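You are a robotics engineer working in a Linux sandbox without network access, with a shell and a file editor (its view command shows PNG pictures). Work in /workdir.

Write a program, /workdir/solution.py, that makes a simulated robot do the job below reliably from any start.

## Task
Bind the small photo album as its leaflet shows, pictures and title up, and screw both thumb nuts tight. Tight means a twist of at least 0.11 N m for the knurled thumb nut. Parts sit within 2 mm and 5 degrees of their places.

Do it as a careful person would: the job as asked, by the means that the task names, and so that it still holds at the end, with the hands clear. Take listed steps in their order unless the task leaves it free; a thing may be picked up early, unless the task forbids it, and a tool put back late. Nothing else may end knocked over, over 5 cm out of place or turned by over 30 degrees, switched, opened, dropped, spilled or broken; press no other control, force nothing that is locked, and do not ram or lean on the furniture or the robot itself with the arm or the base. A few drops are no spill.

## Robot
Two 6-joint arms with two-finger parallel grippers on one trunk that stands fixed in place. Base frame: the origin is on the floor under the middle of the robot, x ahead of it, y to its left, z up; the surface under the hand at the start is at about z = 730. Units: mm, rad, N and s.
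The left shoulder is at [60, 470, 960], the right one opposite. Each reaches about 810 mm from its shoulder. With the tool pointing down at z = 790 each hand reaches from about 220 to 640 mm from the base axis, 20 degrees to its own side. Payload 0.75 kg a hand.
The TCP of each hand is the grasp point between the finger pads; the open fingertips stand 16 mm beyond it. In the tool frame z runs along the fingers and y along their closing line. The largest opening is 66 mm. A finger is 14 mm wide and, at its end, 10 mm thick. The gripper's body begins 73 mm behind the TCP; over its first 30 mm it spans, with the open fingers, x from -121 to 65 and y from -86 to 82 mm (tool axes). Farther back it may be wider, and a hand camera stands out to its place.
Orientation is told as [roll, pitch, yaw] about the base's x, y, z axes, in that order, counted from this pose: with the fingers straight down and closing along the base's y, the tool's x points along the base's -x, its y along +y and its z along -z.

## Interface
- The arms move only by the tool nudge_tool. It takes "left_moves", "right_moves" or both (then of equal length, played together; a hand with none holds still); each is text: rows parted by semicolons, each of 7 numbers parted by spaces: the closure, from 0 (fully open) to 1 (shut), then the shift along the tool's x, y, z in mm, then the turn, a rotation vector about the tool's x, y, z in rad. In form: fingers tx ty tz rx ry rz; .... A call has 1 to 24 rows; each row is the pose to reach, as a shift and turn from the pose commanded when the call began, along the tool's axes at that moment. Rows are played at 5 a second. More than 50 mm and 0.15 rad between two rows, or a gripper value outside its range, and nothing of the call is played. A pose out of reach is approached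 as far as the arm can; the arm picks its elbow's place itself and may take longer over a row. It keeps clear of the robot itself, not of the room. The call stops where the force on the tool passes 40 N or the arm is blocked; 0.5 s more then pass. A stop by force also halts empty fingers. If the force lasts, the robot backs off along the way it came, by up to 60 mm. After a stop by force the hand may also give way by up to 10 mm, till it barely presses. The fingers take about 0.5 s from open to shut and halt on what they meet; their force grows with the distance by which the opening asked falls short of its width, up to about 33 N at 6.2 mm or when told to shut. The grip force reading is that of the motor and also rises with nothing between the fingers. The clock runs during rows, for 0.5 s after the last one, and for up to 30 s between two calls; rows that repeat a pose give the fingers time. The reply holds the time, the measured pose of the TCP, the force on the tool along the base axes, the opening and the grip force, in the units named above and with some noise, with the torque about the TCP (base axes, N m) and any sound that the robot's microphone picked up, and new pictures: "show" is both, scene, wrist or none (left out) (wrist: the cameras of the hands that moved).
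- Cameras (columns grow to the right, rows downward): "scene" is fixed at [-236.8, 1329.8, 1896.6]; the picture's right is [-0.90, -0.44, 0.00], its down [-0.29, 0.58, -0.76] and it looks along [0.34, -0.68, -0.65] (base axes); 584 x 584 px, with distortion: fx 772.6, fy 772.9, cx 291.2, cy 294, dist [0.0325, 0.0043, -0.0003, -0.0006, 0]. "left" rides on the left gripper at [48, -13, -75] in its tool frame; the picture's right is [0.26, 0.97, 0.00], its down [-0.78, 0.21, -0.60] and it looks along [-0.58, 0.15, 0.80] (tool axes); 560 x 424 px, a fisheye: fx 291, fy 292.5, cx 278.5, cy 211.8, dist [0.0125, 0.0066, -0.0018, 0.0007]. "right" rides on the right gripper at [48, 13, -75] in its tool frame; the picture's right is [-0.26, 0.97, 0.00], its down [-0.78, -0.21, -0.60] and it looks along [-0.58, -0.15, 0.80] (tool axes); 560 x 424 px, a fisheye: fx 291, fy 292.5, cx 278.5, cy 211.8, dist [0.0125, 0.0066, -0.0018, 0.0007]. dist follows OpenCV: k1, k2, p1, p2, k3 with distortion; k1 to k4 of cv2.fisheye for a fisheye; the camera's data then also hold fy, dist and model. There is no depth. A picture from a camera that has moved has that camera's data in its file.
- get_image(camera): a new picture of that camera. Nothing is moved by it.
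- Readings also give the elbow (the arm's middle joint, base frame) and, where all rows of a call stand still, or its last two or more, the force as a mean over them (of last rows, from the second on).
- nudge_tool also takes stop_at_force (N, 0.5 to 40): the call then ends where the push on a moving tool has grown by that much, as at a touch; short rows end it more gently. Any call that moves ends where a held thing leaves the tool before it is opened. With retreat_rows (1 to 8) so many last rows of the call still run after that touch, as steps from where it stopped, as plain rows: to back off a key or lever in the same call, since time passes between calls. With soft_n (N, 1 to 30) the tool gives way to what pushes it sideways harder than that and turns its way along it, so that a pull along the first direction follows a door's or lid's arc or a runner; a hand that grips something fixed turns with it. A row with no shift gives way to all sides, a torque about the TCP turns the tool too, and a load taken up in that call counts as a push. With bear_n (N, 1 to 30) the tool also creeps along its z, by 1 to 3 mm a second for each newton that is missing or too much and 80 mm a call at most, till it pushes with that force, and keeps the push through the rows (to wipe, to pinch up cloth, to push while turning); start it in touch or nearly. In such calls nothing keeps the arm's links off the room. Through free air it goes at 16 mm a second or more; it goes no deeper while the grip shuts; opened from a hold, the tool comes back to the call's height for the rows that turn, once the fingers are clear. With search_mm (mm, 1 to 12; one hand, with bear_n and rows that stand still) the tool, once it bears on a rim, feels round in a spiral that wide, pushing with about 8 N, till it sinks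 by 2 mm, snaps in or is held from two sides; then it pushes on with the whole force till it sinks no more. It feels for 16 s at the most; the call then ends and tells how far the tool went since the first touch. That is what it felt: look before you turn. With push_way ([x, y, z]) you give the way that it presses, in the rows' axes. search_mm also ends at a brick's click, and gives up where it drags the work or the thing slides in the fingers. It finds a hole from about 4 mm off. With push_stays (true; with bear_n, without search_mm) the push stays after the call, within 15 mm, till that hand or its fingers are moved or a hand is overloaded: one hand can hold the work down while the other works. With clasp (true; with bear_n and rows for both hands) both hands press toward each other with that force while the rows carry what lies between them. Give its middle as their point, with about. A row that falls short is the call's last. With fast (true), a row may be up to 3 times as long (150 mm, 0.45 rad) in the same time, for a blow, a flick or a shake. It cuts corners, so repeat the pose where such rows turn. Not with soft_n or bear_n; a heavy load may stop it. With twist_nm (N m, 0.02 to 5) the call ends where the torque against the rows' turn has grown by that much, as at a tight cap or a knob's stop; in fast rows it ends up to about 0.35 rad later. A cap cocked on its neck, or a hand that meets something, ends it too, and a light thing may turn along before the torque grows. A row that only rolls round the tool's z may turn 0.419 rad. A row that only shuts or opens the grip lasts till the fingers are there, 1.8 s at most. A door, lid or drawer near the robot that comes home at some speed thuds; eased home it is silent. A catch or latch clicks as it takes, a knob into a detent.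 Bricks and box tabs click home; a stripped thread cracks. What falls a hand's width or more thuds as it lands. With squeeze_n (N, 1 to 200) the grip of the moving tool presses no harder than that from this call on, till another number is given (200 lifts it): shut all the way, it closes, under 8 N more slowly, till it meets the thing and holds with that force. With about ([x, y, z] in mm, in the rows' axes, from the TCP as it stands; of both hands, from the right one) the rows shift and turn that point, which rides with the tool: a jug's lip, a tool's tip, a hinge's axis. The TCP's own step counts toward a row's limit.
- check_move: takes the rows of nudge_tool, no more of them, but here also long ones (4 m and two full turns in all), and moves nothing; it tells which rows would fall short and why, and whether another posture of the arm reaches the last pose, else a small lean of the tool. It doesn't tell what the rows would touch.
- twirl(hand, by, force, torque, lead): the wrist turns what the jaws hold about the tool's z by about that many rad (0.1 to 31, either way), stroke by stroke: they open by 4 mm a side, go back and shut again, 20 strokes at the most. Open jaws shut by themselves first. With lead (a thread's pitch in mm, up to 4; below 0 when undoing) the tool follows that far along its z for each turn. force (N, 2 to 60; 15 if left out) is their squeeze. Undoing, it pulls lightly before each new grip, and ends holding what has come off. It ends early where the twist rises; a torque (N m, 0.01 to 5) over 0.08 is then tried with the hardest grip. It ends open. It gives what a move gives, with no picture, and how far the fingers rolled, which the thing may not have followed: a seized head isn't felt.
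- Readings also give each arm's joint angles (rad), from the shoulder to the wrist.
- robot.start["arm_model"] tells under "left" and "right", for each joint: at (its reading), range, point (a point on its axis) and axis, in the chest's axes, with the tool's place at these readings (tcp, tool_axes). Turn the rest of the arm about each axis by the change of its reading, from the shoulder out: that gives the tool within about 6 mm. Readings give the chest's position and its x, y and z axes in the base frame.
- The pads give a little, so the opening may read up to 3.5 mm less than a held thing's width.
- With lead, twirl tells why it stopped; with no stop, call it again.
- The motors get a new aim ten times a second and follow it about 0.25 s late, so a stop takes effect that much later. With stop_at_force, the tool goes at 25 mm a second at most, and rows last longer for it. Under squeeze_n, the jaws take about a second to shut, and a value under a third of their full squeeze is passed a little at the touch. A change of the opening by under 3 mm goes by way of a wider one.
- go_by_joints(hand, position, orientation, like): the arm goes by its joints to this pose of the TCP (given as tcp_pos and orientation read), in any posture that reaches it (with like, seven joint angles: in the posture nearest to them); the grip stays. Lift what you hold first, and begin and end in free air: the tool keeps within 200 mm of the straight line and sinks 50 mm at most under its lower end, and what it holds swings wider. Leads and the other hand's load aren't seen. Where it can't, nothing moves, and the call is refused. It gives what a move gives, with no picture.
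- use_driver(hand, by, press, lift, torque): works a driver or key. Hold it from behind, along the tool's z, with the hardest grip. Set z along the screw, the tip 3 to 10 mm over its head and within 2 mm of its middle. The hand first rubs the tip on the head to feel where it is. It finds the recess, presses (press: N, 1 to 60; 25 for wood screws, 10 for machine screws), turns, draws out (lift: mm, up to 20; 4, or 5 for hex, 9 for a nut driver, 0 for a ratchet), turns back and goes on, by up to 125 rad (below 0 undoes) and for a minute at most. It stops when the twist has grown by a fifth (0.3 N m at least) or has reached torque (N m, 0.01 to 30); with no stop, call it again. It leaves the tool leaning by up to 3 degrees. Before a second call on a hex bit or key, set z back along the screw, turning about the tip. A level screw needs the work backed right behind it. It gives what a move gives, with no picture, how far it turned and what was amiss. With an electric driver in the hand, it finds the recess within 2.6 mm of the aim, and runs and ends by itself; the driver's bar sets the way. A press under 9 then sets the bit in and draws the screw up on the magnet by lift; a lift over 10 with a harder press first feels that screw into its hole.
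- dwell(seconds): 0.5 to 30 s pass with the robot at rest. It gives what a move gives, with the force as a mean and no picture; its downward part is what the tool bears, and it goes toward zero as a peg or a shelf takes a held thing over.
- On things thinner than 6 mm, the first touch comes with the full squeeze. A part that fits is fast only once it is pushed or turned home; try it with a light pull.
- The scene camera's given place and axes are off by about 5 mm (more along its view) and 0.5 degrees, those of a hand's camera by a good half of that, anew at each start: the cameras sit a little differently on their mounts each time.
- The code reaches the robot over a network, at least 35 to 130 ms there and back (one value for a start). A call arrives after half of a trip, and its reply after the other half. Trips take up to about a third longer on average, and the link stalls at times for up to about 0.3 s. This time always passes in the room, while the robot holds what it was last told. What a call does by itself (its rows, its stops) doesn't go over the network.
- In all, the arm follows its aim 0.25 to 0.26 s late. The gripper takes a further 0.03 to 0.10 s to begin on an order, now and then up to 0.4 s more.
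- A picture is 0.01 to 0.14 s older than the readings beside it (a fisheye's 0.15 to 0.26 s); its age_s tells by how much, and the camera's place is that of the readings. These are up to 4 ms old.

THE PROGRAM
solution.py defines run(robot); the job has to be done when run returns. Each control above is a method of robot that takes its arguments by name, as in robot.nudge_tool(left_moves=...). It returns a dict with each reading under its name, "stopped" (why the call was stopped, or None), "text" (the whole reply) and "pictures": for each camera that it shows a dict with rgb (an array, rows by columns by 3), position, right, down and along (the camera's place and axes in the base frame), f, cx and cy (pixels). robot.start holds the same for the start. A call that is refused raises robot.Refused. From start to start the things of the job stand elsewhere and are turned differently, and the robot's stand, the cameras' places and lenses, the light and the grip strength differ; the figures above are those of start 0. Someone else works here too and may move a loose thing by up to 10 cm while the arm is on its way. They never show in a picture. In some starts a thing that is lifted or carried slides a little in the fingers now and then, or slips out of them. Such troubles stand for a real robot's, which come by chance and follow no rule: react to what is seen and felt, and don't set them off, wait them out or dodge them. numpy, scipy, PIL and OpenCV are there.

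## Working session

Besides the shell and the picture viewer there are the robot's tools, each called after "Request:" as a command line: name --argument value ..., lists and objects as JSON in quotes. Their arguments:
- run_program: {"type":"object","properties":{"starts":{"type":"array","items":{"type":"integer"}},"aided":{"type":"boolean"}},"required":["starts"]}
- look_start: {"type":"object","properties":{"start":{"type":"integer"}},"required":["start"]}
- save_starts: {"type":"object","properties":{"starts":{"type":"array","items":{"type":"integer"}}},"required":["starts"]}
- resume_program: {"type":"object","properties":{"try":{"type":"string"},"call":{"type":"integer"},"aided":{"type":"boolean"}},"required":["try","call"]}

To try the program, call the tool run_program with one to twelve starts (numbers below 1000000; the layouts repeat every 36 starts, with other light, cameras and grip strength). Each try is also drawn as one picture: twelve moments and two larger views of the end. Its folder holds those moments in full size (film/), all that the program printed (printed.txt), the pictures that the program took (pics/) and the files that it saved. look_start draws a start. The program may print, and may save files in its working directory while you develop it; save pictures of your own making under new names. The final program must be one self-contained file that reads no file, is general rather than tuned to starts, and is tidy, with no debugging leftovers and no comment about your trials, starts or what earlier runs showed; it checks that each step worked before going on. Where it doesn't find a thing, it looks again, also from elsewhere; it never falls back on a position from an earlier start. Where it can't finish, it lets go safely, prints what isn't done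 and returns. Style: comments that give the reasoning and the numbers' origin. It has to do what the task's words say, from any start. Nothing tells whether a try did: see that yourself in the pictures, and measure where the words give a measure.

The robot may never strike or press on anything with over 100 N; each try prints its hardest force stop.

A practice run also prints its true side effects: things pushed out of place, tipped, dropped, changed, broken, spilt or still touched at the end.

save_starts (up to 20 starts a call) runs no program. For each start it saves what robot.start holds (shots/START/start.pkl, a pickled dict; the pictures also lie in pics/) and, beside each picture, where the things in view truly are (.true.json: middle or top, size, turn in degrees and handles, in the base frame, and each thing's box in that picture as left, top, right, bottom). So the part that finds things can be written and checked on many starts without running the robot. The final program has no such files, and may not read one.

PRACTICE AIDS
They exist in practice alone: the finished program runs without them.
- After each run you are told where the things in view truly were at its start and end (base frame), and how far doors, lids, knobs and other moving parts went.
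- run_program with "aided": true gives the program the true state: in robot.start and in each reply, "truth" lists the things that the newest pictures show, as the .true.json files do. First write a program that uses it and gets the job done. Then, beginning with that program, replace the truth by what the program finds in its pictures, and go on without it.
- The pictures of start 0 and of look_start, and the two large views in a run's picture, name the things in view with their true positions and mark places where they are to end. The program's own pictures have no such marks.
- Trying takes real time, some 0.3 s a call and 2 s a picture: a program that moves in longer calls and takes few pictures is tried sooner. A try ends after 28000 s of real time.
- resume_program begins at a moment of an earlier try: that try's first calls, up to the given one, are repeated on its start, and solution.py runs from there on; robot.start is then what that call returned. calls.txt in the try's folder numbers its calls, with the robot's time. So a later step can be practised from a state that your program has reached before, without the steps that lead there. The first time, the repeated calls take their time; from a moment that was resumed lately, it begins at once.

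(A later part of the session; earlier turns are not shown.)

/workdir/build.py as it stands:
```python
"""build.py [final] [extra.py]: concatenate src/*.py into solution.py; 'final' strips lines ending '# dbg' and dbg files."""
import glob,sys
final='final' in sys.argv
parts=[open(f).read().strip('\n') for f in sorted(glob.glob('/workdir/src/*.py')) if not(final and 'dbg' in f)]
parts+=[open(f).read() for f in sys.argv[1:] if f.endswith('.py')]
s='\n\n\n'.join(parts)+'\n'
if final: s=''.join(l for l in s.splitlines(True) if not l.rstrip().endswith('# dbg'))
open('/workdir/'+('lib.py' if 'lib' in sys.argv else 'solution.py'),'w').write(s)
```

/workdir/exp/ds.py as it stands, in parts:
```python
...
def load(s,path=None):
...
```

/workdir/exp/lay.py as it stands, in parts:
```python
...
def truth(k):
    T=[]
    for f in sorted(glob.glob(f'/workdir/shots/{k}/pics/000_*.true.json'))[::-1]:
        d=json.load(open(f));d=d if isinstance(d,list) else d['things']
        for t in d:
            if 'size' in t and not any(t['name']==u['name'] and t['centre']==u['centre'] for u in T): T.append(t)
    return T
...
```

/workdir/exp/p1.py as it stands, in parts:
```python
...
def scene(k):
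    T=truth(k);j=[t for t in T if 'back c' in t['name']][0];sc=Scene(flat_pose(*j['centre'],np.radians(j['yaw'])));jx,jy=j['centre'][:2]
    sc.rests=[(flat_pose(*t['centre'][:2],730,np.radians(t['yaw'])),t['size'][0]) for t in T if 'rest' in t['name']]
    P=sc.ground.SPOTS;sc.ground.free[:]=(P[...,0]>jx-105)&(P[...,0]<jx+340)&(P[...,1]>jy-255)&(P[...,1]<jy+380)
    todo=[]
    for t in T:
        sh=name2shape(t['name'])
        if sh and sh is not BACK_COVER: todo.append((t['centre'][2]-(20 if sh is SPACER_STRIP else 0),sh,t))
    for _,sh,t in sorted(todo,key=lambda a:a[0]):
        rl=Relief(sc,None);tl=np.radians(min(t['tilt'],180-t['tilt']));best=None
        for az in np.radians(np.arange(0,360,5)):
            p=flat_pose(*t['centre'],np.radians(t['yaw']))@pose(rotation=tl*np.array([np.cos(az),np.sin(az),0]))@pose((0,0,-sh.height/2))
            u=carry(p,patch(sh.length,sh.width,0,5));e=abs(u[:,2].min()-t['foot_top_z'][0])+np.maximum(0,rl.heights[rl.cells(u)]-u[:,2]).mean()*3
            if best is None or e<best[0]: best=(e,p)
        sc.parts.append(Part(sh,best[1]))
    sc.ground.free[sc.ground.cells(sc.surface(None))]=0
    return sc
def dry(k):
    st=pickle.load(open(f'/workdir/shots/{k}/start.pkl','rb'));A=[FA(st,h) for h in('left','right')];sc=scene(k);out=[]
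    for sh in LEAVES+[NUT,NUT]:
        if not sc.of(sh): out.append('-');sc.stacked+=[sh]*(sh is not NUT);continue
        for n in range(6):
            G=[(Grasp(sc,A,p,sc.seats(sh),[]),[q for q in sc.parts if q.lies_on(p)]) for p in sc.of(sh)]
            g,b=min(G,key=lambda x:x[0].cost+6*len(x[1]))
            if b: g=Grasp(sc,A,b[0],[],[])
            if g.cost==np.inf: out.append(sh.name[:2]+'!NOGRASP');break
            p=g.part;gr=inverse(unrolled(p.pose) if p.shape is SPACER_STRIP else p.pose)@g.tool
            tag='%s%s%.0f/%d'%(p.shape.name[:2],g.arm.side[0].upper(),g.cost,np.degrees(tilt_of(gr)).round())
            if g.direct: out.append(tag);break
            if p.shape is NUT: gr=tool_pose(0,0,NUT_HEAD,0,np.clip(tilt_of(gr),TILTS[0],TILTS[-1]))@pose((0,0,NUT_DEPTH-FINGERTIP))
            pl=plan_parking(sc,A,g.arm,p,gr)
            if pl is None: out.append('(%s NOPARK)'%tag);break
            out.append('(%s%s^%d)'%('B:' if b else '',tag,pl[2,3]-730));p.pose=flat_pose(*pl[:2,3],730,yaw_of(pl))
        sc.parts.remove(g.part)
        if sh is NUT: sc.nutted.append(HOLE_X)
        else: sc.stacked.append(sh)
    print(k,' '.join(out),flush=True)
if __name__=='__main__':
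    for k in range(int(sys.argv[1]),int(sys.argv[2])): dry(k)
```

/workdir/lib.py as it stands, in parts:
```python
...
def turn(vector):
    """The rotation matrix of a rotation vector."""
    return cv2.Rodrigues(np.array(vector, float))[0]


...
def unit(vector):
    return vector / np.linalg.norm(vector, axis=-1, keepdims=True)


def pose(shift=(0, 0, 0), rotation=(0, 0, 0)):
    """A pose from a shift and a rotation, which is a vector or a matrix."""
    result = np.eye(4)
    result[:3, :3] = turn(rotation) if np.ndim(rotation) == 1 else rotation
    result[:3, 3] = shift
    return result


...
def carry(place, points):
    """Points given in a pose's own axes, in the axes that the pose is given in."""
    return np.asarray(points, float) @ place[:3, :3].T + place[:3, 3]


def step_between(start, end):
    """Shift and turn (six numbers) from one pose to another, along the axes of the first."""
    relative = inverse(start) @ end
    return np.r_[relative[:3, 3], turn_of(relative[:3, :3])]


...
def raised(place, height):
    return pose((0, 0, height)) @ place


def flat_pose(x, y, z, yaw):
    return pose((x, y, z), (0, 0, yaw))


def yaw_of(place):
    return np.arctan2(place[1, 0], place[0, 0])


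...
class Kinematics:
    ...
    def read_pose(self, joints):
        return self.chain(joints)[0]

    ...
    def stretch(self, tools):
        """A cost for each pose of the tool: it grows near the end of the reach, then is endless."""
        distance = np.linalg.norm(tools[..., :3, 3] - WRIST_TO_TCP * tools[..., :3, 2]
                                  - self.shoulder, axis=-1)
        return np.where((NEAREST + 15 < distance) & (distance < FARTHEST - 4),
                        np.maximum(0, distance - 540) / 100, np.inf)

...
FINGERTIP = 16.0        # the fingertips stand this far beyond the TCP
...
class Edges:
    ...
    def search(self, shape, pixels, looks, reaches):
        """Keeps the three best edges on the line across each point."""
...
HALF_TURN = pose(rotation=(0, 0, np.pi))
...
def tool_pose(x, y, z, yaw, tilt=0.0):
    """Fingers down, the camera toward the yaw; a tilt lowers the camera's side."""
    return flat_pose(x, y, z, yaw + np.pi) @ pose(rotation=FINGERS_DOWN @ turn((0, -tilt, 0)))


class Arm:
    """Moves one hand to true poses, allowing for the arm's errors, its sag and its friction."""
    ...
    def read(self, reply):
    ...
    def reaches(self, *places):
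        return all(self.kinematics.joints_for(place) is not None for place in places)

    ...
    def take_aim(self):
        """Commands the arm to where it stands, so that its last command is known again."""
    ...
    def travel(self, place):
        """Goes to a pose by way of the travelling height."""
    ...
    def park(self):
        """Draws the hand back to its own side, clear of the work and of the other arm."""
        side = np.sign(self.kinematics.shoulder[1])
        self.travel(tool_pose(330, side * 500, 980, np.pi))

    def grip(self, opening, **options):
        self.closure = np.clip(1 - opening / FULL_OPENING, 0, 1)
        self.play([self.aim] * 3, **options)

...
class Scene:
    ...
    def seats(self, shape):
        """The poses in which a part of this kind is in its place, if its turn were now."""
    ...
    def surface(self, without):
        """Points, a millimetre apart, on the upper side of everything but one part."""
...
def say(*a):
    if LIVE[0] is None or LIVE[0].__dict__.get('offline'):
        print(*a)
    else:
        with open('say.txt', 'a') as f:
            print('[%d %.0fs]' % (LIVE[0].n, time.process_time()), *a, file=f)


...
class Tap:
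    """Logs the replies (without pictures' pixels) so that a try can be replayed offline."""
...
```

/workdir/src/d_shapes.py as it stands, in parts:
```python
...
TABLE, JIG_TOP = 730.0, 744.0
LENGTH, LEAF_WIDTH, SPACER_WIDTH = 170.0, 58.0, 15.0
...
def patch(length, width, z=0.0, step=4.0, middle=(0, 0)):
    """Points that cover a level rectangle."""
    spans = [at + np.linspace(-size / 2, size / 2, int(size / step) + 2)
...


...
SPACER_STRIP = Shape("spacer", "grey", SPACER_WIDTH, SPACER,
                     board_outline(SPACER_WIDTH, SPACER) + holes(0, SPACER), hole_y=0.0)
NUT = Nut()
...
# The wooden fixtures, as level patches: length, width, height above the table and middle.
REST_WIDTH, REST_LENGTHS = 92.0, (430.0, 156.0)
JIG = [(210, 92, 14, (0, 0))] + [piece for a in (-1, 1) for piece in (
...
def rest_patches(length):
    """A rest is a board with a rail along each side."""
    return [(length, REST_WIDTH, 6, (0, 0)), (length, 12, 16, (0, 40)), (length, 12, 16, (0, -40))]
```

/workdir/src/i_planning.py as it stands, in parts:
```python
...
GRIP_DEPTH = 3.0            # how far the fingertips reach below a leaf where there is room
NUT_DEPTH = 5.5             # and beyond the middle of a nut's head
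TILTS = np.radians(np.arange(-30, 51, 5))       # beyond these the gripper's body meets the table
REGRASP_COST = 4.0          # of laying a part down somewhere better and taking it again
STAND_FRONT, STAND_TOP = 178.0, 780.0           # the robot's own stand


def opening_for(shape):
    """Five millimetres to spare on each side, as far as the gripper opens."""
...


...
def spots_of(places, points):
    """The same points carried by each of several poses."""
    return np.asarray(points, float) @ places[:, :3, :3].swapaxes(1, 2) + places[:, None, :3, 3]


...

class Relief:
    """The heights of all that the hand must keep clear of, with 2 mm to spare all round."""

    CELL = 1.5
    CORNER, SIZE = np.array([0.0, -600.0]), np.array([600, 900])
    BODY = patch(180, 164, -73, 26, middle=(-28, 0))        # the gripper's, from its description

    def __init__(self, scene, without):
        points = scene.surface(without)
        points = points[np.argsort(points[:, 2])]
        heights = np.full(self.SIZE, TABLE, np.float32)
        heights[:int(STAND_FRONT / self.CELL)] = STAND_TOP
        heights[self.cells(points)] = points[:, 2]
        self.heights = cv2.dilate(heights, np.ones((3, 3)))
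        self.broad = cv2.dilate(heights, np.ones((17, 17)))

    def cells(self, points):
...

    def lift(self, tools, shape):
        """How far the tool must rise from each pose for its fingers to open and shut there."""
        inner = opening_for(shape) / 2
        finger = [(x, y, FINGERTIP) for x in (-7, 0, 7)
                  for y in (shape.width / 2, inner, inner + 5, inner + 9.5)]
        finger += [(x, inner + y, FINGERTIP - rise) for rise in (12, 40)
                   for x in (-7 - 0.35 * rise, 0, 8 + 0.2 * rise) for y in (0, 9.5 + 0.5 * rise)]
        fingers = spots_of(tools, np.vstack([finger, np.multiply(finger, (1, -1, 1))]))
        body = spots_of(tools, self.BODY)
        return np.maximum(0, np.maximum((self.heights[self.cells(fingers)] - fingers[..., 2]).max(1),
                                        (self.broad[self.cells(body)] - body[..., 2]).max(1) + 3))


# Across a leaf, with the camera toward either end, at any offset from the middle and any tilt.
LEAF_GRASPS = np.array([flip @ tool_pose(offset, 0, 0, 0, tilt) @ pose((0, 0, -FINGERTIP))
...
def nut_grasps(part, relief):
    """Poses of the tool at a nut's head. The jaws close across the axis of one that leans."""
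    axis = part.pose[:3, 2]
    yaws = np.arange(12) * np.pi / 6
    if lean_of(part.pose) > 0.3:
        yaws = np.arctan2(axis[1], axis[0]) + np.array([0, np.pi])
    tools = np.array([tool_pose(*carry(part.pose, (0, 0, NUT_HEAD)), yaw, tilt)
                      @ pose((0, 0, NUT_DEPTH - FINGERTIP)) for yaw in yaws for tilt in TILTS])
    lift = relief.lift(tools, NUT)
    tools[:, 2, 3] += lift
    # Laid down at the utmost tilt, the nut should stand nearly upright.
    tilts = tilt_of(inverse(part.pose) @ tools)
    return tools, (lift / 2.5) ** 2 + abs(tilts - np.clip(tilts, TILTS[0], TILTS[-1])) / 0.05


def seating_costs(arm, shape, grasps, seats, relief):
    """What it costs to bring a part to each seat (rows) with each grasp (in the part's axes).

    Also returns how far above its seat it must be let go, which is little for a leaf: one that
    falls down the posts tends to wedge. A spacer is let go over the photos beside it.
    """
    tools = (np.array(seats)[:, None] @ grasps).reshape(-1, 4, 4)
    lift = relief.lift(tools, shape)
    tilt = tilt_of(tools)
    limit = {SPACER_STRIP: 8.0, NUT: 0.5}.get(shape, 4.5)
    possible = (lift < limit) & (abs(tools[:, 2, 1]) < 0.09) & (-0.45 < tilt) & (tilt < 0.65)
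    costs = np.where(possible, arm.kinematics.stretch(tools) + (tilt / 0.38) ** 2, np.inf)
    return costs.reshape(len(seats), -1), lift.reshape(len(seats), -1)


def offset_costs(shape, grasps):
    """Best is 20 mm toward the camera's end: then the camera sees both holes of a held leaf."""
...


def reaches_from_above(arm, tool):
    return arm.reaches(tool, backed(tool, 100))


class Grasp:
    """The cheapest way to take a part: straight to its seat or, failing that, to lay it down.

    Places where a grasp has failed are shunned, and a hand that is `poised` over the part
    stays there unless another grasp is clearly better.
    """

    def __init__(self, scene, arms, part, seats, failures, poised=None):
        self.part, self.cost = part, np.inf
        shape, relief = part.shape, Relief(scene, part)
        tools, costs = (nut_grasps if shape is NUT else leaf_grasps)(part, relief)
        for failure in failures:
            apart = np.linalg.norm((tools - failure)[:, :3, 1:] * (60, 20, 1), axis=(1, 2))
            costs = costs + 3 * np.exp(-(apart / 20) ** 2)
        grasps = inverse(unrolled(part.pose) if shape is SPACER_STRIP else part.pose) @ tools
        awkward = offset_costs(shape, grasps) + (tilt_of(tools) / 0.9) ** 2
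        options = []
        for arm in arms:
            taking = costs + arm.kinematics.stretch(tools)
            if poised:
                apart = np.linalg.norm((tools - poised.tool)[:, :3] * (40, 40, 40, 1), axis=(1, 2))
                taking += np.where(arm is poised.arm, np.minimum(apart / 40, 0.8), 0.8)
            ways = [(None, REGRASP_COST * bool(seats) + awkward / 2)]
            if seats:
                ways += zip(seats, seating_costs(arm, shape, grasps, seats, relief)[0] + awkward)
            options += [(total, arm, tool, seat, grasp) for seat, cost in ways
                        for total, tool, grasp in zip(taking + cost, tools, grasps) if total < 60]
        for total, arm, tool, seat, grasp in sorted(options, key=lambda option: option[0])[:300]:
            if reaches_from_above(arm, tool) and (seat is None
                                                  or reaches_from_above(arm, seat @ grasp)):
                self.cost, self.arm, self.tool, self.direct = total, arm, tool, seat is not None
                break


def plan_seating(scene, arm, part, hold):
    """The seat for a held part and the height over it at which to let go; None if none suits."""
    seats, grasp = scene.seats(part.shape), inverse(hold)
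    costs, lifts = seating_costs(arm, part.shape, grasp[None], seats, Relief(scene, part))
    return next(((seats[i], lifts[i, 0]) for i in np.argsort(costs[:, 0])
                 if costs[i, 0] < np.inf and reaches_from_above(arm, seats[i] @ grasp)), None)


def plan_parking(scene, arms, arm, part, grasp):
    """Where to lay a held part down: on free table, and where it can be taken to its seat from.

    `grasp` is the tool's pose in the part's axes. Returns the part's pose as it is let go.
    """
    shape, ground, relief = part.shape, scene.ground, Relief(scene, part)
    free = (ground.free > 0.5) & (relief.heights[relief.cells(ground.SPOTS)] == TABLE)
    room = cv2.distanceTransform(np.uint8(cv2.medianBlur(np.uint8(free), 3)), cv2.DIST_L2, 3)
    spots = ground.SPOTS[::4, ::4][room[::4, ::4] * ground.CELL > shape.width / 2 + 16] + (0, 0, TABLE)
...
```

View /workdir/view/a.png

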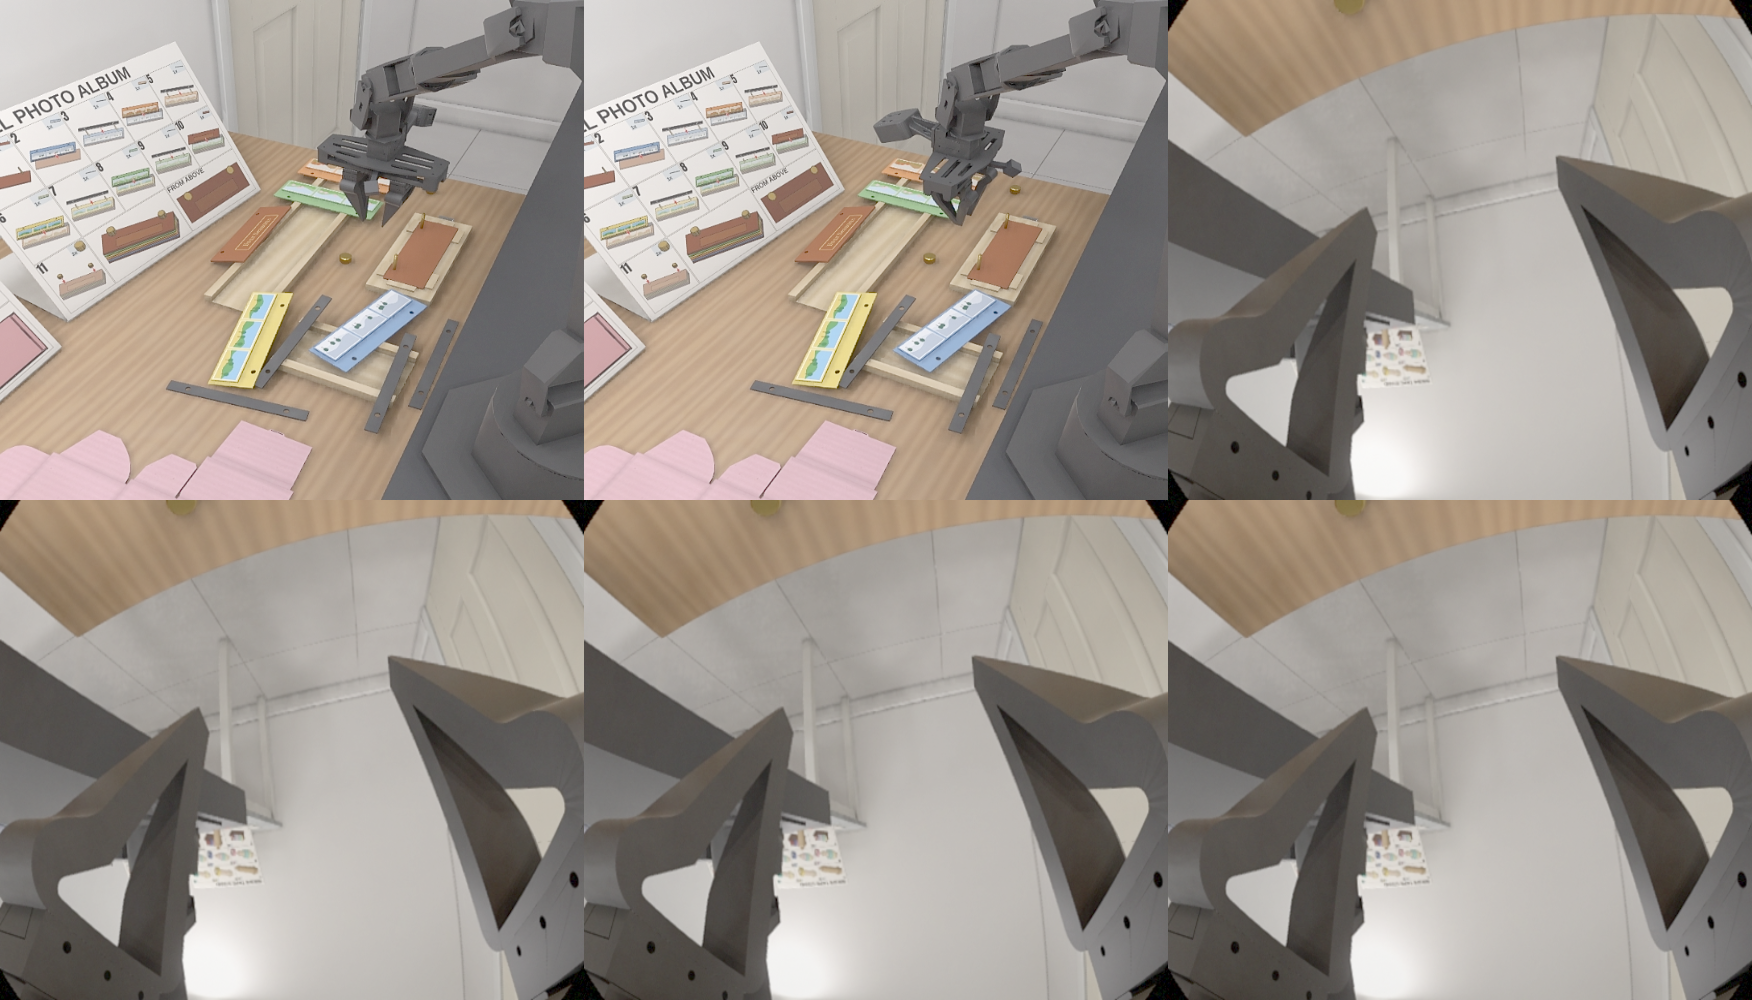

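```bash
cd /workdir
cat > exp/x6.py <<'E'
import re
def run(robot):
    robot=Tap(robot);a=Arm(robot,'left');b=Arm(robot,'right');a.take_aim();b.take_aim();b.park();O=[]
    for yaw in np.radians([0,30,60,90,120,150,180,210,240,270,300,330]):
        if not a.reaches(tool_pose(330,230,900,yaw,0)): continue
        a.travel(tool_pose(330,230,900,yaw,0));a.grip(25)
        for tilt,z in((-.45,746),(0,746),(.45,746),(.6,746),(0,765),(0,775)):
            st=a.kinematics.read_pose(a.aim);X=np.arange(340,150,-8)
            rows=[step_between(st,tool_pose(x,230,z,yaw,tilt)) for x in X]
            r=robot.robot.check_move(left_moves=';'.join(' '.join('%.4f'%v for v in(.62,*s)) for s in rows))
            m=re.search(r"row (\d+): ([^;]*); short by ([\d.]+)",r['text'])
            O.append((yaw,tilt,z,X[int(m[1])-1]+float(m[3]) if m else 150,m[2] if m else ''));say(*O[-1])
    pickle.dump(O,open('probe.pkl','wb'))
E
python build.py exp/x6.py
```

```text
(no output)
```

Request:
run_program --starts '[7]'

```text
start 7: the program ran to its end; ended at 73 s after 103 calls; force stops 0; side effects: none; picture: runs/018_start7/film.png
truly, at the start (base frame, mm): blue album page middle [290.0, 292.0, 748.0], turned 74.0 degrees; album spacer middle [233.0, 368.0, 747.0], turned -86.0 degrees; orange album page middle [470.0, -68.0, 748.0], turned 0.0 degrees; album spacer middle [200.0, 303.0, 731.0], turned -88.0 degrees; yellow album page middle [415.0, 371.0, 747.0], turned 101.0 degrees; album spacer middle [384.0, 467.0, 731.0], turned -171.0 degrees; green album page middle [470.0, 21.0, 748.0], turned 0.0 degrees; album spacer middle [364.0, 360.0, 754.0], turned -94.0 degrees; album front cover middle [533.0, 159.0, 743.0], turned -87.0 degrees;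 knurled thumb nut middle [382.0, 154.0, 737.0], turned -94.0 degrees; knurled thumb nut middle [333.0, -96.0, 737.0], turned 109.0 degrees; spacer rest middle [298.0, 355.0, 738.0], turned 0.0 degrees; album back cover middle [285.0, 100.0, 762.0], turned -90.0 degrees; pink mailer right inner wall middle [320.0, 518.0, 731.0], turned to -0.0 degrees (shut 90.0, open 0.0); pink mailer right wall top middle [320.0, 548.0, 731.0], turned to -0.0 degrees (shut 90.0, open 0.0); pink mailer right outer wall middle [320.0, 579.0, 731.0], turned to -0.0 degrees (shut 90.0, open 0.0)
truly, at the end (base frame, mm): blue album page middle [290.0, 292.0, 748.0], turned 74.0 degrees; album spacer middle [233.0, 368.0, 747.0], turned -86.0 degrees; orange album page middle [470.0, -68.0, 748.0], turned 0.0 degrees; album spacer middle [200.0, 303.0, 731.0], turned -88.0 degrees; yellow album page middle [415.0, 371.0, 747.0], turned 101.0 degrees; album spacer middle [384.0, 467.0, 731.0], turned -171.0 degrees; green album page middle [470.0, 21.0, 748.0], turned 0.0 degrees; album spacer middle [364.0, 360.0, 754.0], turned -94.0 degrees; album front cover middle [533.0, 159.0, 743.0], turned -87.0 degrees; knurled thumb nut middle [382.0, 154.0, 737.0], turned -94.0 degrees; knurled thumb nut middle [333.0, -96.0, 737.0], turned 109.0 degrees; album back cover middle [285.0, 100.0, 762.0], turned -90.0 degrees; spacer rest middle [298.0, 355.0, 738.0], turned 0.0 degrees; page rest middle [470.0, 110.0, 738.0], turned -90.0 degrees; pink mailer right inner wall middle [320.0, 518.0, 731.0], turned to -0.0 degrees (shut 90.0, open 0.0); pink mailer right wall top middle [320.0, 548.0, 731.0], turned to -0.0 degrees (shut 90.0, open 0.0)
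truly, parts that move: pink mailer right inner wall turns from 90 (shut) to 0 (open) degrees: -0 at the start, -0 to -0 on the way, -0 at the end; pink mailer right wall top turns from 90 (shut) to 0 (open) degrees: -0 at the start, -0 to -0 on the way, -0 at the end; pink mailer right outer wall turns from 90 (shut) to 0 (open) degrees: -0 at the start, -0 to -0 on the way, -0 at the end; pink mailer right back ear turns from 90 (shut) to 0 (open) degrees: 0 at the start, 0 to 0 on the way, 0 at the end
```

```bash
cd /workdir && python - <<'E'
import pickle,numpy as np,glob
O=pickle.load(open(sorted(glob.glob('runs/*_start7/probe.pkl'))[-1],'rb'))
for i in range(0,len(O),6): print('%4.0f'%np.degrees(O[i][0]),['%.0f%s'%(o[3],'' if 'body' in o[4] else '('+o[4][:22]+')') for o in O[i:i+6]])
E
```

```text
   0 ['340', '287', '186', '181', '204', '204']
  30 ['322', '274', '208', '199', '228', '221']
  60 ['278', '257', '239', '234', '246', '226']
  90 ['261', '260', '261', '261', '248', '218']
 120 ['239', '256', '278', '288', '237', '226']
 150 ['208', '242', "357(the arm can't take tha)", "380(the arm can't take tha)", '230', '221']
 180 ['199', '244', '273', '292', '233', '204']
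 210 ['208', '242', '277', '294', '231', '221']
 240 ['242', '260', '281', '288', '249', '226']
 270 ['266', '265', '266', '266', '254', '218']
 300 ['278', '256', '243', '245(joint 6 at its end (1 )', '243', '226']
 330 ["356(the arm can't take tha)", '274', '208', '200', '221', '221']
```

```bash
cd /workdir && python - <<'E'
import re
p='src/i_planning.py';s=open(p).read()
s=s.replace('''STAND_FRONT, STAND_TOP = 178.0, 780.0           # the robot's own stand
''','''STAND_FRONT, STAND_TOP = 184.0, 847.0           # the robot's own stand, with a margin
# The hand's outermost points: the ends of the fingers' rail, the camera, the bracket opposite
# to it and the fingers' backs.
HAND = np.array([(x, side * y, z) for side in (-1, 1) for x, y, z in (
    (10, 86, -73), (-10, 86, -73), (65, 15, -73), (65, 15, -100), (-110, 20, -88),
    (-125, 20, -125), (-24, 30, -38), (10, 45, -55), (-10, 45, -55))], float)
''')
s=s.replace('''class Relief:
''','''def stand_costs(tools):
    """An endless cost for each pose in which the hand would meet the robot's stand."""
    points = spots_of(tools, HAND)
    return np.where(((points[..., 0] < STAND_FRONT) & (points[..., 2] < STAND_TOP)).any(-1),
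                    np.inf, 0.0)


class Relief:
''')
s=s.replace('''    return np.asarray(points, float) @ places[:, :3, :3].swapaxes(1, 2) + places[:, None, :3, 3]
''','''    turned = np.asarray(points, float) @ places[..., :3, :3].swapaxes(-1, -2)
    return turned + places[..., None, :3, 3]
''')
s=s.replace('''        heights[:int(STAND_FRONT / self.CELL)] = STAND_TOP
''','')
a=s.index('    def lift(self');b=s.index('# Across a leaf')
s=s[:a]+'''    def under(self, points):
        return self.heights[self.cells(points)]

    def lift(self, tools, shape=None):
        """How far the tool must rise from each pose to grip or free a part there, or stay shut."""
        held, inner = (shape.width / 2, opening_for(shape) / 2) if shape else (0, 0)
        finger = [(x, y, FINGERTIP) for x in (-7, 0, 7)
                  for y in (held, inner, inner + 5, inner + 9.5)]
        finger += [(x, inner + y, FINGERTIP - rise) for rise in (12, 40)
                   for x in (-7 - 0.35 * rise, 0, 8 + 0.2 * rise) for y in (0, 9.5 + 0.5 * rise)]
        fingers = spots_of(tools, np.vstack([finger, np.multiply(finger, (1, -1, 1))]))
        body = spots_of(tools, self.BODY)
        return np.maximum((self.under(fingers) - fingers[..., 2]).max(1, initial=0),
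                          (self.broad[self.cells(body)] - body[..., 2]).max(1) + 3)


'''+s[b:]
s=s.replace('''    costs = np.where(possible, arm.kinematics.stretch(tools) + (tilt / 0.38) ** 2, np.inf)
''','''    costs = np.where(possible, reach_costs(arm, tools) + (tilt / 0.38) ** 2, np.inf)
''')
s=s.replace('''def stand_costs(tools):
    """An endless cost for each pose in which the hand would meet the robot's stand."""
    points = spots_of(tools, HAND)
    return np.where(((points[..., 0] < STAND_FRONT) & (points[..., 2] < STAND_TOP)).any(-1),
                    np.inf, 0.0)
''','''def reach_costs(arm, tools):
    """An arm's cost for each pose; it is endless where the hand would meet the robot's stand."""
    points = spots_of(tools, HAND)
    meets = ((points[..., 0] < STAND_FRONT) & (points[..., 2] < STAND_TOP)).any(-1)
    return np.where(meets, np.inf, arm.kinematics.stretch(tools))
''')
s=s.replace("taking = costs + arm.kinematics.stretch(tools)","taking = costs + reach_costs(arm, tools)")
s=s.replace('''        for failure in failures:
            apart = np.linalg.norm((tools - failure)[:, :3, 1:] * (60, 20, 1), axis=(1, 2))
            costs = costs + 3 * np.exp(-(apart / 20) ** 2)
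''','''        costs = costs + failure_costs(tools, failures)
''')
s=s.replace('''def reaches_from_above(''','''def failure_costs(tools, failures):
    """Poses near one at which the hand has failed are shunned."""
    apart = [np.linalg.norm((tools - failure)[:, :3, 1:] * (60, 20, 1), axis=(1, 2))
             for failure in failures]
    return sum(3 * np.exp(-(distance / 20) ** 2) for distance in apart)


def reaches_from_above(''')
s=s.replace('''    Places where a grasp has failed are shunned, and a hand that is `poised` over the part
    stays there unless another grasp is clearly better.
''','''    A hand that is `poised` over the part stays there unless another grasp is clearly better.
''')
a=s.index('def plan_seating')
s=s[:a]+'''class Pull:
    """The cheapest way to draw a spacer from the robot's stand, where the hand can't straddle it.

    The shut fingers reach in at a slant, hook behind one of its ends and go by `way`.
    """

    def __init__(self, scene, arms, part, failures):
        self.part, self.cost, relief = part, np.inf, Relief(scene, part)
        along, lengths = part.pose[:3, 0], np.arange(0, 81, 5.0)
        ahead = unit(np.array([along[1], -along[0], 0]) * np.sign(along[1]))
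        for offset, swerve, tilt in itertools.product((-68, -50, 50, 68), (-0.4, 0, 0.4), (0.55, 0.7)):
            way = turn((0, 0, swerve)) @ ahead
            spot = carry(part.pose, (offset, 0, 0))
            hook = spot - ahead * (SPACER_WIDTH / 2 + 6 + 10 * abs(swerve)) - (0, 0, GRIP_DEPTH)
            tool = tool_pose(*hook, np.arctan2(way[1], way[0]), tilt) @ pose((-7, 0, -FINGERTIP))
            lifts = relief.lift(np.array([pose(way * length) @ tool for length in lengths]))
            free = ((lifts < GRIP_DEPTH + 2)
                    & (relief.under(spot + (lengths + 10)[:, None] * way) < spot[2] + 4))
            count = np.cumprod(free).sum()
            if count < 6:
                continue
            tool, way = raised(tool, lifts[:count].max()), way * lengths[count - 1]
            for arm in arms:
                cost = (2 * REGRASP_COST + (300 - spot[0] - way[0]) / 30 + abs(swerve) + tilt
                        + (reach_costs(arm, tool[None]) + failure_costs(tool[None], failures))[0])
                if cost < self.cost and arm.reaches(tool, pose(way) @ tool):
                    self.cost, self.arm, self.tool, self.way = cost, arm, tool, way


'''+s[a:]
a=s.index('def plan_parking')
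s=s[:a]+'''def resting_places(scene, shape, relief):
    """Level poses in which a part can lie, on free table or across a rest, and their costs."""
    ground = scene.ground
    free = (ground.free > 0.5) & (relief.under(ground.SPOTS) == TABLE)
    room = cv2.distanceTransform(cv2.medianBlur(np.uint8(free), 3), cv2.DIST_L2, 3) * ground.CELL
    spots = ground.SPOTS[::4, ::4][room[::4, ::4] > shape.width / 2 + 12] + (0, 0, TABLE)
    places = np.tile([flat_pose(0, 0, 0, yaw) for yaw in np.arange(24) * np.pi / 12],
                     (len(spots), 1, 1))
    places[:, :3, 3] = np.repeat(spots, 24, axis=0)
    outline = patch(shape.length, shape.width, step=12)
    spare = room[ground.cells(spots_of(places, outline))].min(1, initial=99)
    places, costs = places[spare > 5], 10 / np.minimum(spare[spare > 5], 25)
    # The rails give the fingers room to reach below a leaf, so they are the better place.
    across = [rest @ flat_pose(x, y, RAIL_HEIGHT, np.radians(side * 90 + skew))
              for rest, length in scene.rests for side in (-1, 1) for skew in (-30, -15, 0, 15, 30)
              for y in (-12, 0, 12) for x in np.arange(-length / 2, length / 2, 8)
              if abs(x) + 55 * abs(np.tan(np.radians(skew))) + shape.width / 4 + 15 < length / 2]
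    if across and shape is not NUT:
        across = np.array(across)
        around = patch(shape.length + 10, shape.width + 10, step=8)
        across = across[relief.under(spots_of(across, around)).max(1) < TABLE + RAIL_HEIGHT + 0.5]
        places, costs = np.vstack([places, across]), np.r_[costs, np.zeros(len(across))]
    return places, costs + np.linalg.norm(places[:, :2, 3] - scene.jig[:2, 3], axis=1) / 300


def plan_parking(scene, arms, arm, part, grasp):
    """Where to lay a held part down so that it can be taken to its seat from there.

    `grasp` is the tool's pose in the part's axes. Returns the part's pose as it is let go.
    """
    shape, relief = part.shape, Relief(scene, part)
    places, costs = resting_places(scene, shape, relief)
    costs += reach_costs(arm, places @ grasp)
    order = np.argsort(costs)[:min(4000, np.isfinite(costs).sum())]
    places, costs = places[order], costs[order]
    # The next grasps that would do, reckoned with the fingertips as low as the part's underside.
    nexts = np.array([flip @ tool_pose(offset * (shape is not NUT), 0, 7 * abs(np.sin(tilt)), 0, tilt)
                      @ pose((0, 0, -FINGERTIP)) for flip in (np.eye(4), HALF_TURN)
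                      for offset in (20, 40) for tilt in TILTS[2:-2:2]])
    onward = np.full(len(places), 2 * REGRASP_COST)
    for other in arms:
        seating = seating_costs(other, shape, nexts, scene.seats(shape), relief)[0].min(0)
        onward = np.minimum(onward, (reach_costs(other, places[:, None] @ nexts) + seating
                                     + offset_costs(shape, nexts)).min(1, initial=np.inf))
    lifts = relief.lift(places @ grasp, shape)
    for i in np.argsort(costs + onward + lifts / 8)[:400]:
        place = raised(places[i], lifts[i])
        if reaches_from_above(arm, place @ grasp):
            return place
    return None
'''
open(p,'w').write(s)
p='src/d_shapes.py';s=open(p).read()
s=s.replace("REST_WIDTH, REST_LENGTHS = 92.0, (430.0, 156.0)","REST_WIDTH, REST_LENGTHS, RAIL_HEIGHT = 92.0, (430.0, 156.0), 16.0")
s=s.replace("    return [(length, REST_WIDTH, 6, (0, 0)), (length, 12, 16, (0, 40)), (length, 12, 16, (0, -40))]","    return [(length, REST_WIDTH, 6, (0, 0))] + [(length, 12, RAIL_HEIGHT, (0, y)) for y in (-40, 40)]")
open(p,'w').write(s)
p='exp/p1.py';s=open(p).read()
s=s.replace('''            if g.cost==np.inf: out''','''            if g.part.shape is SPACER_STRIP and g.cost>8:
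                u=Pull(sc,A,g.part,[])
                if u.cost<g.cost:
                    p=g.part;e=np.sign((u.tool[:3,3]-p.middle)@p.pose[:3,0]);far=carry(p.pose,(-e*40,0,0));near=carry(p.pose,(e*65,0,0))+u.way*.85;d=unit(near-far)
                    out.append('(PULL%s%.0f %.0f)'%(u.arm.side[0],u.cost,np.linalg.norm(u.way)));p.pose=flat_pose(*(near-65*d)[:2],p.pose[2,3],np.arctan2(d[1],d[0]));continue
            if g.cost==np.inf: out''')
s=s.replace("p.pose=flat_pose(*pl[:2,3],730,yaw_of(pl))","p.pose=flat_pose(*pl[:2,3],746 if pl[2,3]>745 and max([0]+[Relief(sc,p).under(carry(pl,patch(100,2))).max()])>745 else 730,yaw_of(pl))")
s=s.replace("    sc.ground.free[sc.ground.cells(sc.surface(None))]=0\n","").replace("jx-105","jx-150")
open(p,'w').write(s)
E
cd exp; python ../build.py lib; python - <<'E'
from lay import truth
for k in (0,3,12,23,35):
    T=truth(k);j=[t for t in T if 'back c' in t['name']][0]['centre'];print(k,j,[(t['name'],t['centre'],t['size'],t['yaw'],t['tilt']) for t in T if 'leaflet' in t['name']])
E
(NB=1 OMP_NUM_THREADS=1 timeout 560 python p1.py 0 18 > /tmp/p1a.txt 2>&1 & NB=1 OMP_NUM_THREADS=1 timeout 560 python p1.py 18 36 > /tmp/p1b.txt 2>&1; wait); cat /tmp/p1a.txt /tmp/p1b.txt | sed -E 's/ [a-z][a-z][LR][0-3]\/-?[0-9]+//g'
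```

```text
0 [285.0, 100.0, 762.0] [('album leaflet', [735.0, 147.0, 863.0], [420.0, 193.0, 265.0], -90.0, 0)]
3 [335.0, 0.0, 762.0] []
12 [385.0, 0.0, 762.0] []
23 [385.0, -100.0, 762.0] []
35 [335.0, -150.0, 762.0] []
0 (orR4/5^16)
1 (blL4/5^23) (orR4/0^33) spL4/35
2 (orR4/15^28) (B:thR1/27^0) (PULLl8 80)
3
4
5 (PULLl8 80) (B:spL0/0^16)
6
7 (orR4/10^3) (B:yeL0/-5^16) sp!NOGRASP (PULLl8 80)
8 (B:yeL0/5^16) sp!NOGRASP (PULLl7 80)
9 (PULLl8 80) thL17/30
10 blL4/0 (B:spL0/10^16)
11
12 (grR4/30^16)
13 (frL4/15^16)
14 (orR4/20^3) (grR4/40^6)
15 (orR4/20^3) (grR4/35^3)
16 (orR4/-15^28)
17 (B:yeL0/15^16) (B:thR0/5^0) (PULLl8 80)
18 thL13/35
19
20 (grR4/30^3) frL4/30
21 orL4/30 (PULLl9 80)
22
23 (B:thR0/6^0) gr!NOGRASP sp!NOGRASP
24 (B:spL0/10^16) (B:spL0/-10^16) (B:spL0/-10^16) (B:spL0/-10^16) (B:spL0/-10^16) (B:spL0/-10^16) - (thR20/-77^0)
25 (B:thR0/-18^0) (PULLr10 80) (PULLl9 80) (PULLl8 80)
26 (orR4/-5 NOPARK)
27 (B:spL1/-15^16) (thR7/57^0)
28 (orR4/10^3)
29 (PULLl7 80) (frR4/35^16)
30
31 (PULLl9 80)
32 (grR4/40^3)
33 (grR4/25^16)
34 (grR5/40^3)
35 (yeL5/0^30) (PULLl8 80) (frL5/45^16)
```

```bash
cd /workdir && python - <<'E'
p='src/i_planning.py';s=open(p).read()
a=s.index('class Pull');b=s.index('def plan_seating')
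s=s[:a]+'''class Pull:
    """The cheapest way to draw a leaf from where the hand can't straddle it.

    That is close to the robot's stand or far out. The shut fingers reach in at a slant, hook
    behind the leaf near one end and go by `way`, toward the middle of the arm's reach.
    """

    def __init__(self, scene, arms, part, failures):
        self.part, self.cost, relief = part, np.inf, Relief(scene, part)
        across, lengths = unit(np.cross(part.pose[:3, 0], (0, 0, 1))), np.arange(0, 81, 5.0)
        for side, offset, swerve, tilt in itertools.product((-1, 1), (-75, -60, -45, 45, 60, 75),
                                                            (-0.4, 0, 0.4), (0.55, 0.7)):
            edge = carry(part.pose, (offset, side * part.shape.width / 2, 0))
            way = turn((0, 0, swerve)) @ across * side
            hook = edge - across * side * (6 + 10 * abs(swerve)) - (0, 0, GRIP_DEPTH)
            tool = tool_pose(*hook, np.arctan2(way[1], way[0]), tilt) @ pose((-7, 0, -FINGERTIP))
            lifts = relief.lift(np.array([pose(way * length) @ tool for length in lengths]))
            front = edge + (lengths + part.shape.width + 3)[:, None] * way
            count = np.cumprod((lifts < GRIP_DEPTH + 2) & (relief.under(front) < edge[2] + 4)).sum()
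            if count < 6:
                continue
            tool, way = raised(tool, lifts[:count].max()), way * lengths[count - 1]
            for arm in arms:
                middle = (380, arm.kinematics.shoulder[1] / 2)
                before, after = (np.linalg.norm(spot[:2] - middle) for spot in (edge, edge + way))
                cost = (2 * REGRASP_COST + after / 200 + (after - before) / 25 + abs(swerve) + tilt
                        + (reach_costs(arm, tool[None]) + failure_costs(tool[None], failures))[0])
                if after < before - 15 and cost < self.cost and arm.reaches(tool, pose(way) @ tool):
                    self.cost, self.arm, self.tool, self.way = cost, arm, tool, way


'''+s[b:]
s=s.replace('''        across = across[relief.under(spots_of(across, around)).max(1) < TABLE + RAIL_HEIGHT + 0.5]
''','''        below = relief.under(spots_of(across, around)) - TABLE
        across = across[np.isin(below, (0, REST_BOARD, RAIL_HEIGHT)).all(1)]
''')
open(p,'w').write(s)
p='src/d_shapes.py';s=open(p).read()
s=s.replace("REST_WIDTH, REST_LENGTHS, RAIL_HEIGHT = 92.0, (430.0, 156.0), 16.0","REST_WIDTH, REST_LENGTHS, REST_BOARD, RAIL_HEIGHT = 92.0, (430.0, 156.0), 6.0, 16.0")
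s=s.replace("    return [(length, REST_WIDTH, 6, (0, 0))] + [(length, 12, RAIL_HEIGHT, (0, y)) for y in (-40, 40)]","""    rails = [(length, 12, RAIL_HEIGHT, (0, y)) for y in (-40, 40)]
    return [(length, REST_WIDTH, REST_BOARD, (0, 0))] + rails""")
open(p,'w').write(s)
p='exp/p1.py';s=open(p).read()
s=s.replace("if g.part.shape is SPACER_STRIP and g.cost>8:","if g.part.shape is not NUT and g.cost>8:")
s=s.replace("out.append(sh.name[:2]+'!NOGRASP');break","out.append(sh.name[:2]+'!NOGRASP%s'%g.part.middle.round());break")
s=s.replace("            if g.direct:","            if g.cost>8: tag+=str(p.middle.round())\n            if g.direct:")
s=s.replace("for k in range(int(sys.argv[1]),int(sys.argv[2])): dry(k)","for k in sys.argv[1:]: dry(int(k))")
open(p,'w').write(s)
E
cd exp; python ../build.py lib; 
(NB=1 OMP_NUM_THREADS=1 timeout 560 python p1.py 7 8 9 18 17 2 > /tmp/p1a.txt 2>&1 & NB=1 OMP_NUM_THREADS=1 timeout 560 python p1.py 23 24 25 26 35 > /tmp/p1b.txt 2>&1; wait); cat /tmp/p1a.txt /tmp/p1b.txt | sed -E 's/ [a-z][a-z][LR][0-3]\/-?[0-9]+//g'; python - <<'E'
from lay import truth
for k in (9,18,26,23):
    print(k,[(t['name'][:12],t['centre'],t['yaw'],t['tilt'],t['foot_top_z']) for t in truth(k) if any(w in t['name'] for w in('nut','rest','back c','orange','green'))])
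E
```

```text
7 (orR4/10^3) (B:yeL0/-5^16) (PULLl6 80) (PULLl6 80)
8 (B:yeL0/5^16) (PULLl8 80) (PULLl6 80)
9 (PULLl7 80) thL17/30[243. 167. 737.]
18 thL13/35[592.  34. 737.]
17 (B:yeL0/15^16) (B:thR0/5^0) (PULLl6 80)
2 (orR4/15^28) (B:thR1/27^0) (PULLl6 80)
23 (B:thR0/6^0) (PULLr9 25) (PULLr6 80) (PULLl7 80)
24 (B:spL0/10^2) (thR20/-77[ 299. -127.  738.]^0)
25 (B:thR0/-18^0) (PULLr7 80) (PULLl6 80) (PULLl6 80)
26 (orR4/-5 NOPARK)
35 (yeL5/0^30) (PULLl8 80) (frL5/45^16)
9 [('orange album', [496.0, -137.0, 748.0], 3.0, 0, [746.0, 751.0]), ('green album ', [474.0, 159.0, 748.0], 13.0, 0, [746.0, 751.0]), ('knurled thum', [269.0, -125.0, 737.0], 76.0, 0, [730.0, 743.0]), ('knurled thum', [243.0, 167.0, 737.0], 27.0, 0, [730.0, 743.0]), ('album back c', [285.0, 50.0, 762.0], -90.0, 0, [744.0, 780.0]), ('spacer rest', [298.0, 343.0, 738.0], 9.0, 0, [730.0, 746.0]), ('page rest', [486.0, 40.0, 738.0], -87.0, 0, [730.0, 746.0])]
18 [('orange album', [520.0, -168.0, 748.0], 0.0, 0, [746.0, 751.0]), ('green album ', [520.0, -79.0, 748.0], 0.0, 0, [746.0, 751.0]), ('knurled thum', [317.0, -136.0, 737.0], 5.0, 0, [730.0, 743.0]), ('knurled thum', [592.0, 34.0, 737.0], -139.0, 0, [730.0, 743.0]), ('album back c', [335.0, 0.0, 762.0], -90.0, 0, [744.0, 780.0]), ('page rest', [520.0, 10.0, 738.0], -90.0, 0, [730.0, 746.0]), ('spacer rest', [348.0, 255.0, 738.0], 0.0, 0, [730.0, 746.0])]
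26 [('orange album', [469.0, -85.0, 747.0], 24.0, 9, [730.0, 763.0]), ('green album ', [520.0, 30.0, 748.0], 3.0, 0, [746.0, 751.0]), ('knurled thum', [262.0, 125.0, 737.0], -170.0, 0, [730.0, 743.0]), ('knurled thum', [319.0, -113.0, 737.0], -145.0, 0, [730.0, 743.0]), ('album back c', [335.0, 100.0, 762.0], -90.0, 0, [744.0, 780.0]), ('spacer rest', [328.0, 354.0, 738.0], 3.0, 0, [730.0, 746.0]), ('page rest', [514.0, 119.0, 738.0], -87.0, 0, [730.0, 746.0])]
23 [('orange album', [458.0, -269.0, 744.0], -18.0, 9, [730.0, 757.0]), ('green album ', [625.0, -225.0, 747.0], 96.0, 21, [730.0, 763.0]), ('knurled thum', [461.0, -140.0, 737.0], 23.0, 0, [730.0, 743.0]), ('knurled thum', [398.0, -259.0, 747.0], -69.0, 9, [738.0, 755.0]), ('album back c', [385.0, -100.0, 762.0], -90.0, 0, [744.0, 780.0]), ('spacer rest', [406.0, 179.0, 738.0], -20.0, 0, [730.0, 746.0]), ('page rest', [578.0, -89.0, 738.0], -92.0, 0, [730.0, 746.0])]
```

```bash
cd /workdir && python - <<'E'
p='src/i_planning.py';s=open(p).read()
a=s.index('    # The rails give the fingers room');b=s.index('    return places, costs + np.linalg.norm(places[:, :2, 3] - scene.jig')
s=s[:a]+'''    # Rails give the fingers room to reach below a leaf. Laid over one rail only, it tips by some
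    # degrees until its other end is on the table.
    across = [(rest @ flat_pose(x, y, RAIL_HEIGHT, np.radians(side * 90 + skew)), abs(y) / 70)
              for rest, length in scene.rests for side in (-1, 1) for skew in (-30, -15, 0, 15, 30)
              for y in (-100, -80, -12, 0, 12, 80, 100) for x in np.arange(-length, length, 8)
              if abs(x) + 60 * abs(np.tan(np.radians(skew))) + shape.width / 4 + 15 < length / 2]
    if across and shape is not NUT:
        across, tipping = map(np.array, zip(*across))
        around = spots_of(across, patch(shape.length + 10, shape.width + 10, step=8))
        clear = (np.isin(relief.under(around) - TABLE, (0, REST_BOARD, RAIL_HEIGHT)).all(1)
                 & (ground.table[ground.cells(around)].mean(1) > 0.9))
        places, costs = np.vstack([places, across[clear]]), np.r_[costs, tipping[clear]]
'''+s[b:]
s=s.replace('''    yaws = np.arange(12) * np.pi / 6
    if lean_of''','''    yaws = np.arange(24) * np.pi / 12
    if lean_of''')
s=s.replace('''                      @ pose((0, 0, NUT_DEPTH - FINGERTIP)) for yaw in yaws for tilt in TILTS])
''','''                      @ pose((aside, 0, NUT_DEPTH - FINGERTIP))
                      for yaw in yaws for tilt in TILTS for aside in asides])
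''')
s=s.replace('''    axis = part.pose[:3, 2]
    yaws =''','''    axis, asides = part.pose[:3, 2], np.array([-3.5, 0, 3.5])
    yaws =''')
s=s.replace('''    return tools, (lift / 2.5) ** 2 + abs(tilts - np.clip(tilts, TILTS[0], TILTS[-1])) / 0.05
''','''    return tools, ((lift / 2.5) ** 2 + abs(np.resize(asides, len(tools))) / 3
                   + abs(tilts - np.clip(tilts, TILTS[0], TILTS[-1])) / 0.05)
''')
open(p,'w').write(s)
p='exp/p1.py';s=open(p).read()
s=s.replace("    sc.rests=[","    sc.ground.table[:]=(sc.ground.SPOTS[...,0]>jx-160)&(sc.ground.SPOTS[...,1]>jy-260)\n    sc.rests=[")
open(p,'w').write(s)
E
cd exp; python ../build.py lib; 
time (NB=1 OMP_NUM_THREADS=1 timeout 560 python p1.py 9 18 1 2 24 > /tmp/p1a.txt 2>&1 & NB=1 OMP_NUM_THREADS=1 timeout 560 python p1.py 26 35 27 16 > /tmp/p1b.txt 2>&1; wait); cat /tmp/p1a.txt /tmp/p1b.txt | sed -E 's/ [a-z][a-z][LR][0-3]\/-?[0-9]+//g'; ls ../runs; ls ../runs/015_start0/pics | head -50 | tr '\n' ' '
```

```text
9 (PULLl7 80)
18 thL5/35
1 (blL4/5^17) (orR4/0^33) spL4/35
2 (orR4/15^28) (B:thR1/24^0) (PULLl6 80)
24 (B:spL0/10^2) (thR20/-77[ 299. -127.  738.]^0)
26 (orR4/-5^16)
35 (yeL5/0^31) (PULLl8 80) (frL5/45^16)
27 (B:spL1/-15^16) (thR7/57^0)
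16 (orR4/-15^28)
003_start0
004_start0
004_start27
004_start8
005_start10
005_start12
005_start19
005_start2
005_start23
005_start24
005_start25
005_start27
005_start28
005_start35
005_start5
005_start7
006_start0
006_start8
007_start8
008_start3
009_start0
010_start0
011_start0
012_start0
013_start0
014_start0
015_start0
016_start0
017_start7
018_start7
062_left.json 062_left.png 064_left.json 064_left.png 071_left.json 071_left.png 074_left.json 074_left.png 076_left.json 076_left.png 081_left.json 081_left.png 086_left.json 086_left.png 091_left.json 091_left.png 093_left.json 093_left.png 095_left.json 095_left.png 100_left.json 100_left.png 113_left.json 113_left.png 118_left.json 118_left.png 122_left.json 122_left.png 129_left.json 129_left.png 134_left.json 134_left.png 138_left.json 138_left.png 145_left.json 145_left.png 149_left.json 149_left.png 151_left.json 151_left.png 158_left.json 158_left.png 163_left.json 163_left.png 165_left.json 165_left.png 171_left.json 171_left.png 176_left.json 176_left.png 
real	0m36.499s
user	0m58.862s
sys	0m5.267s
```

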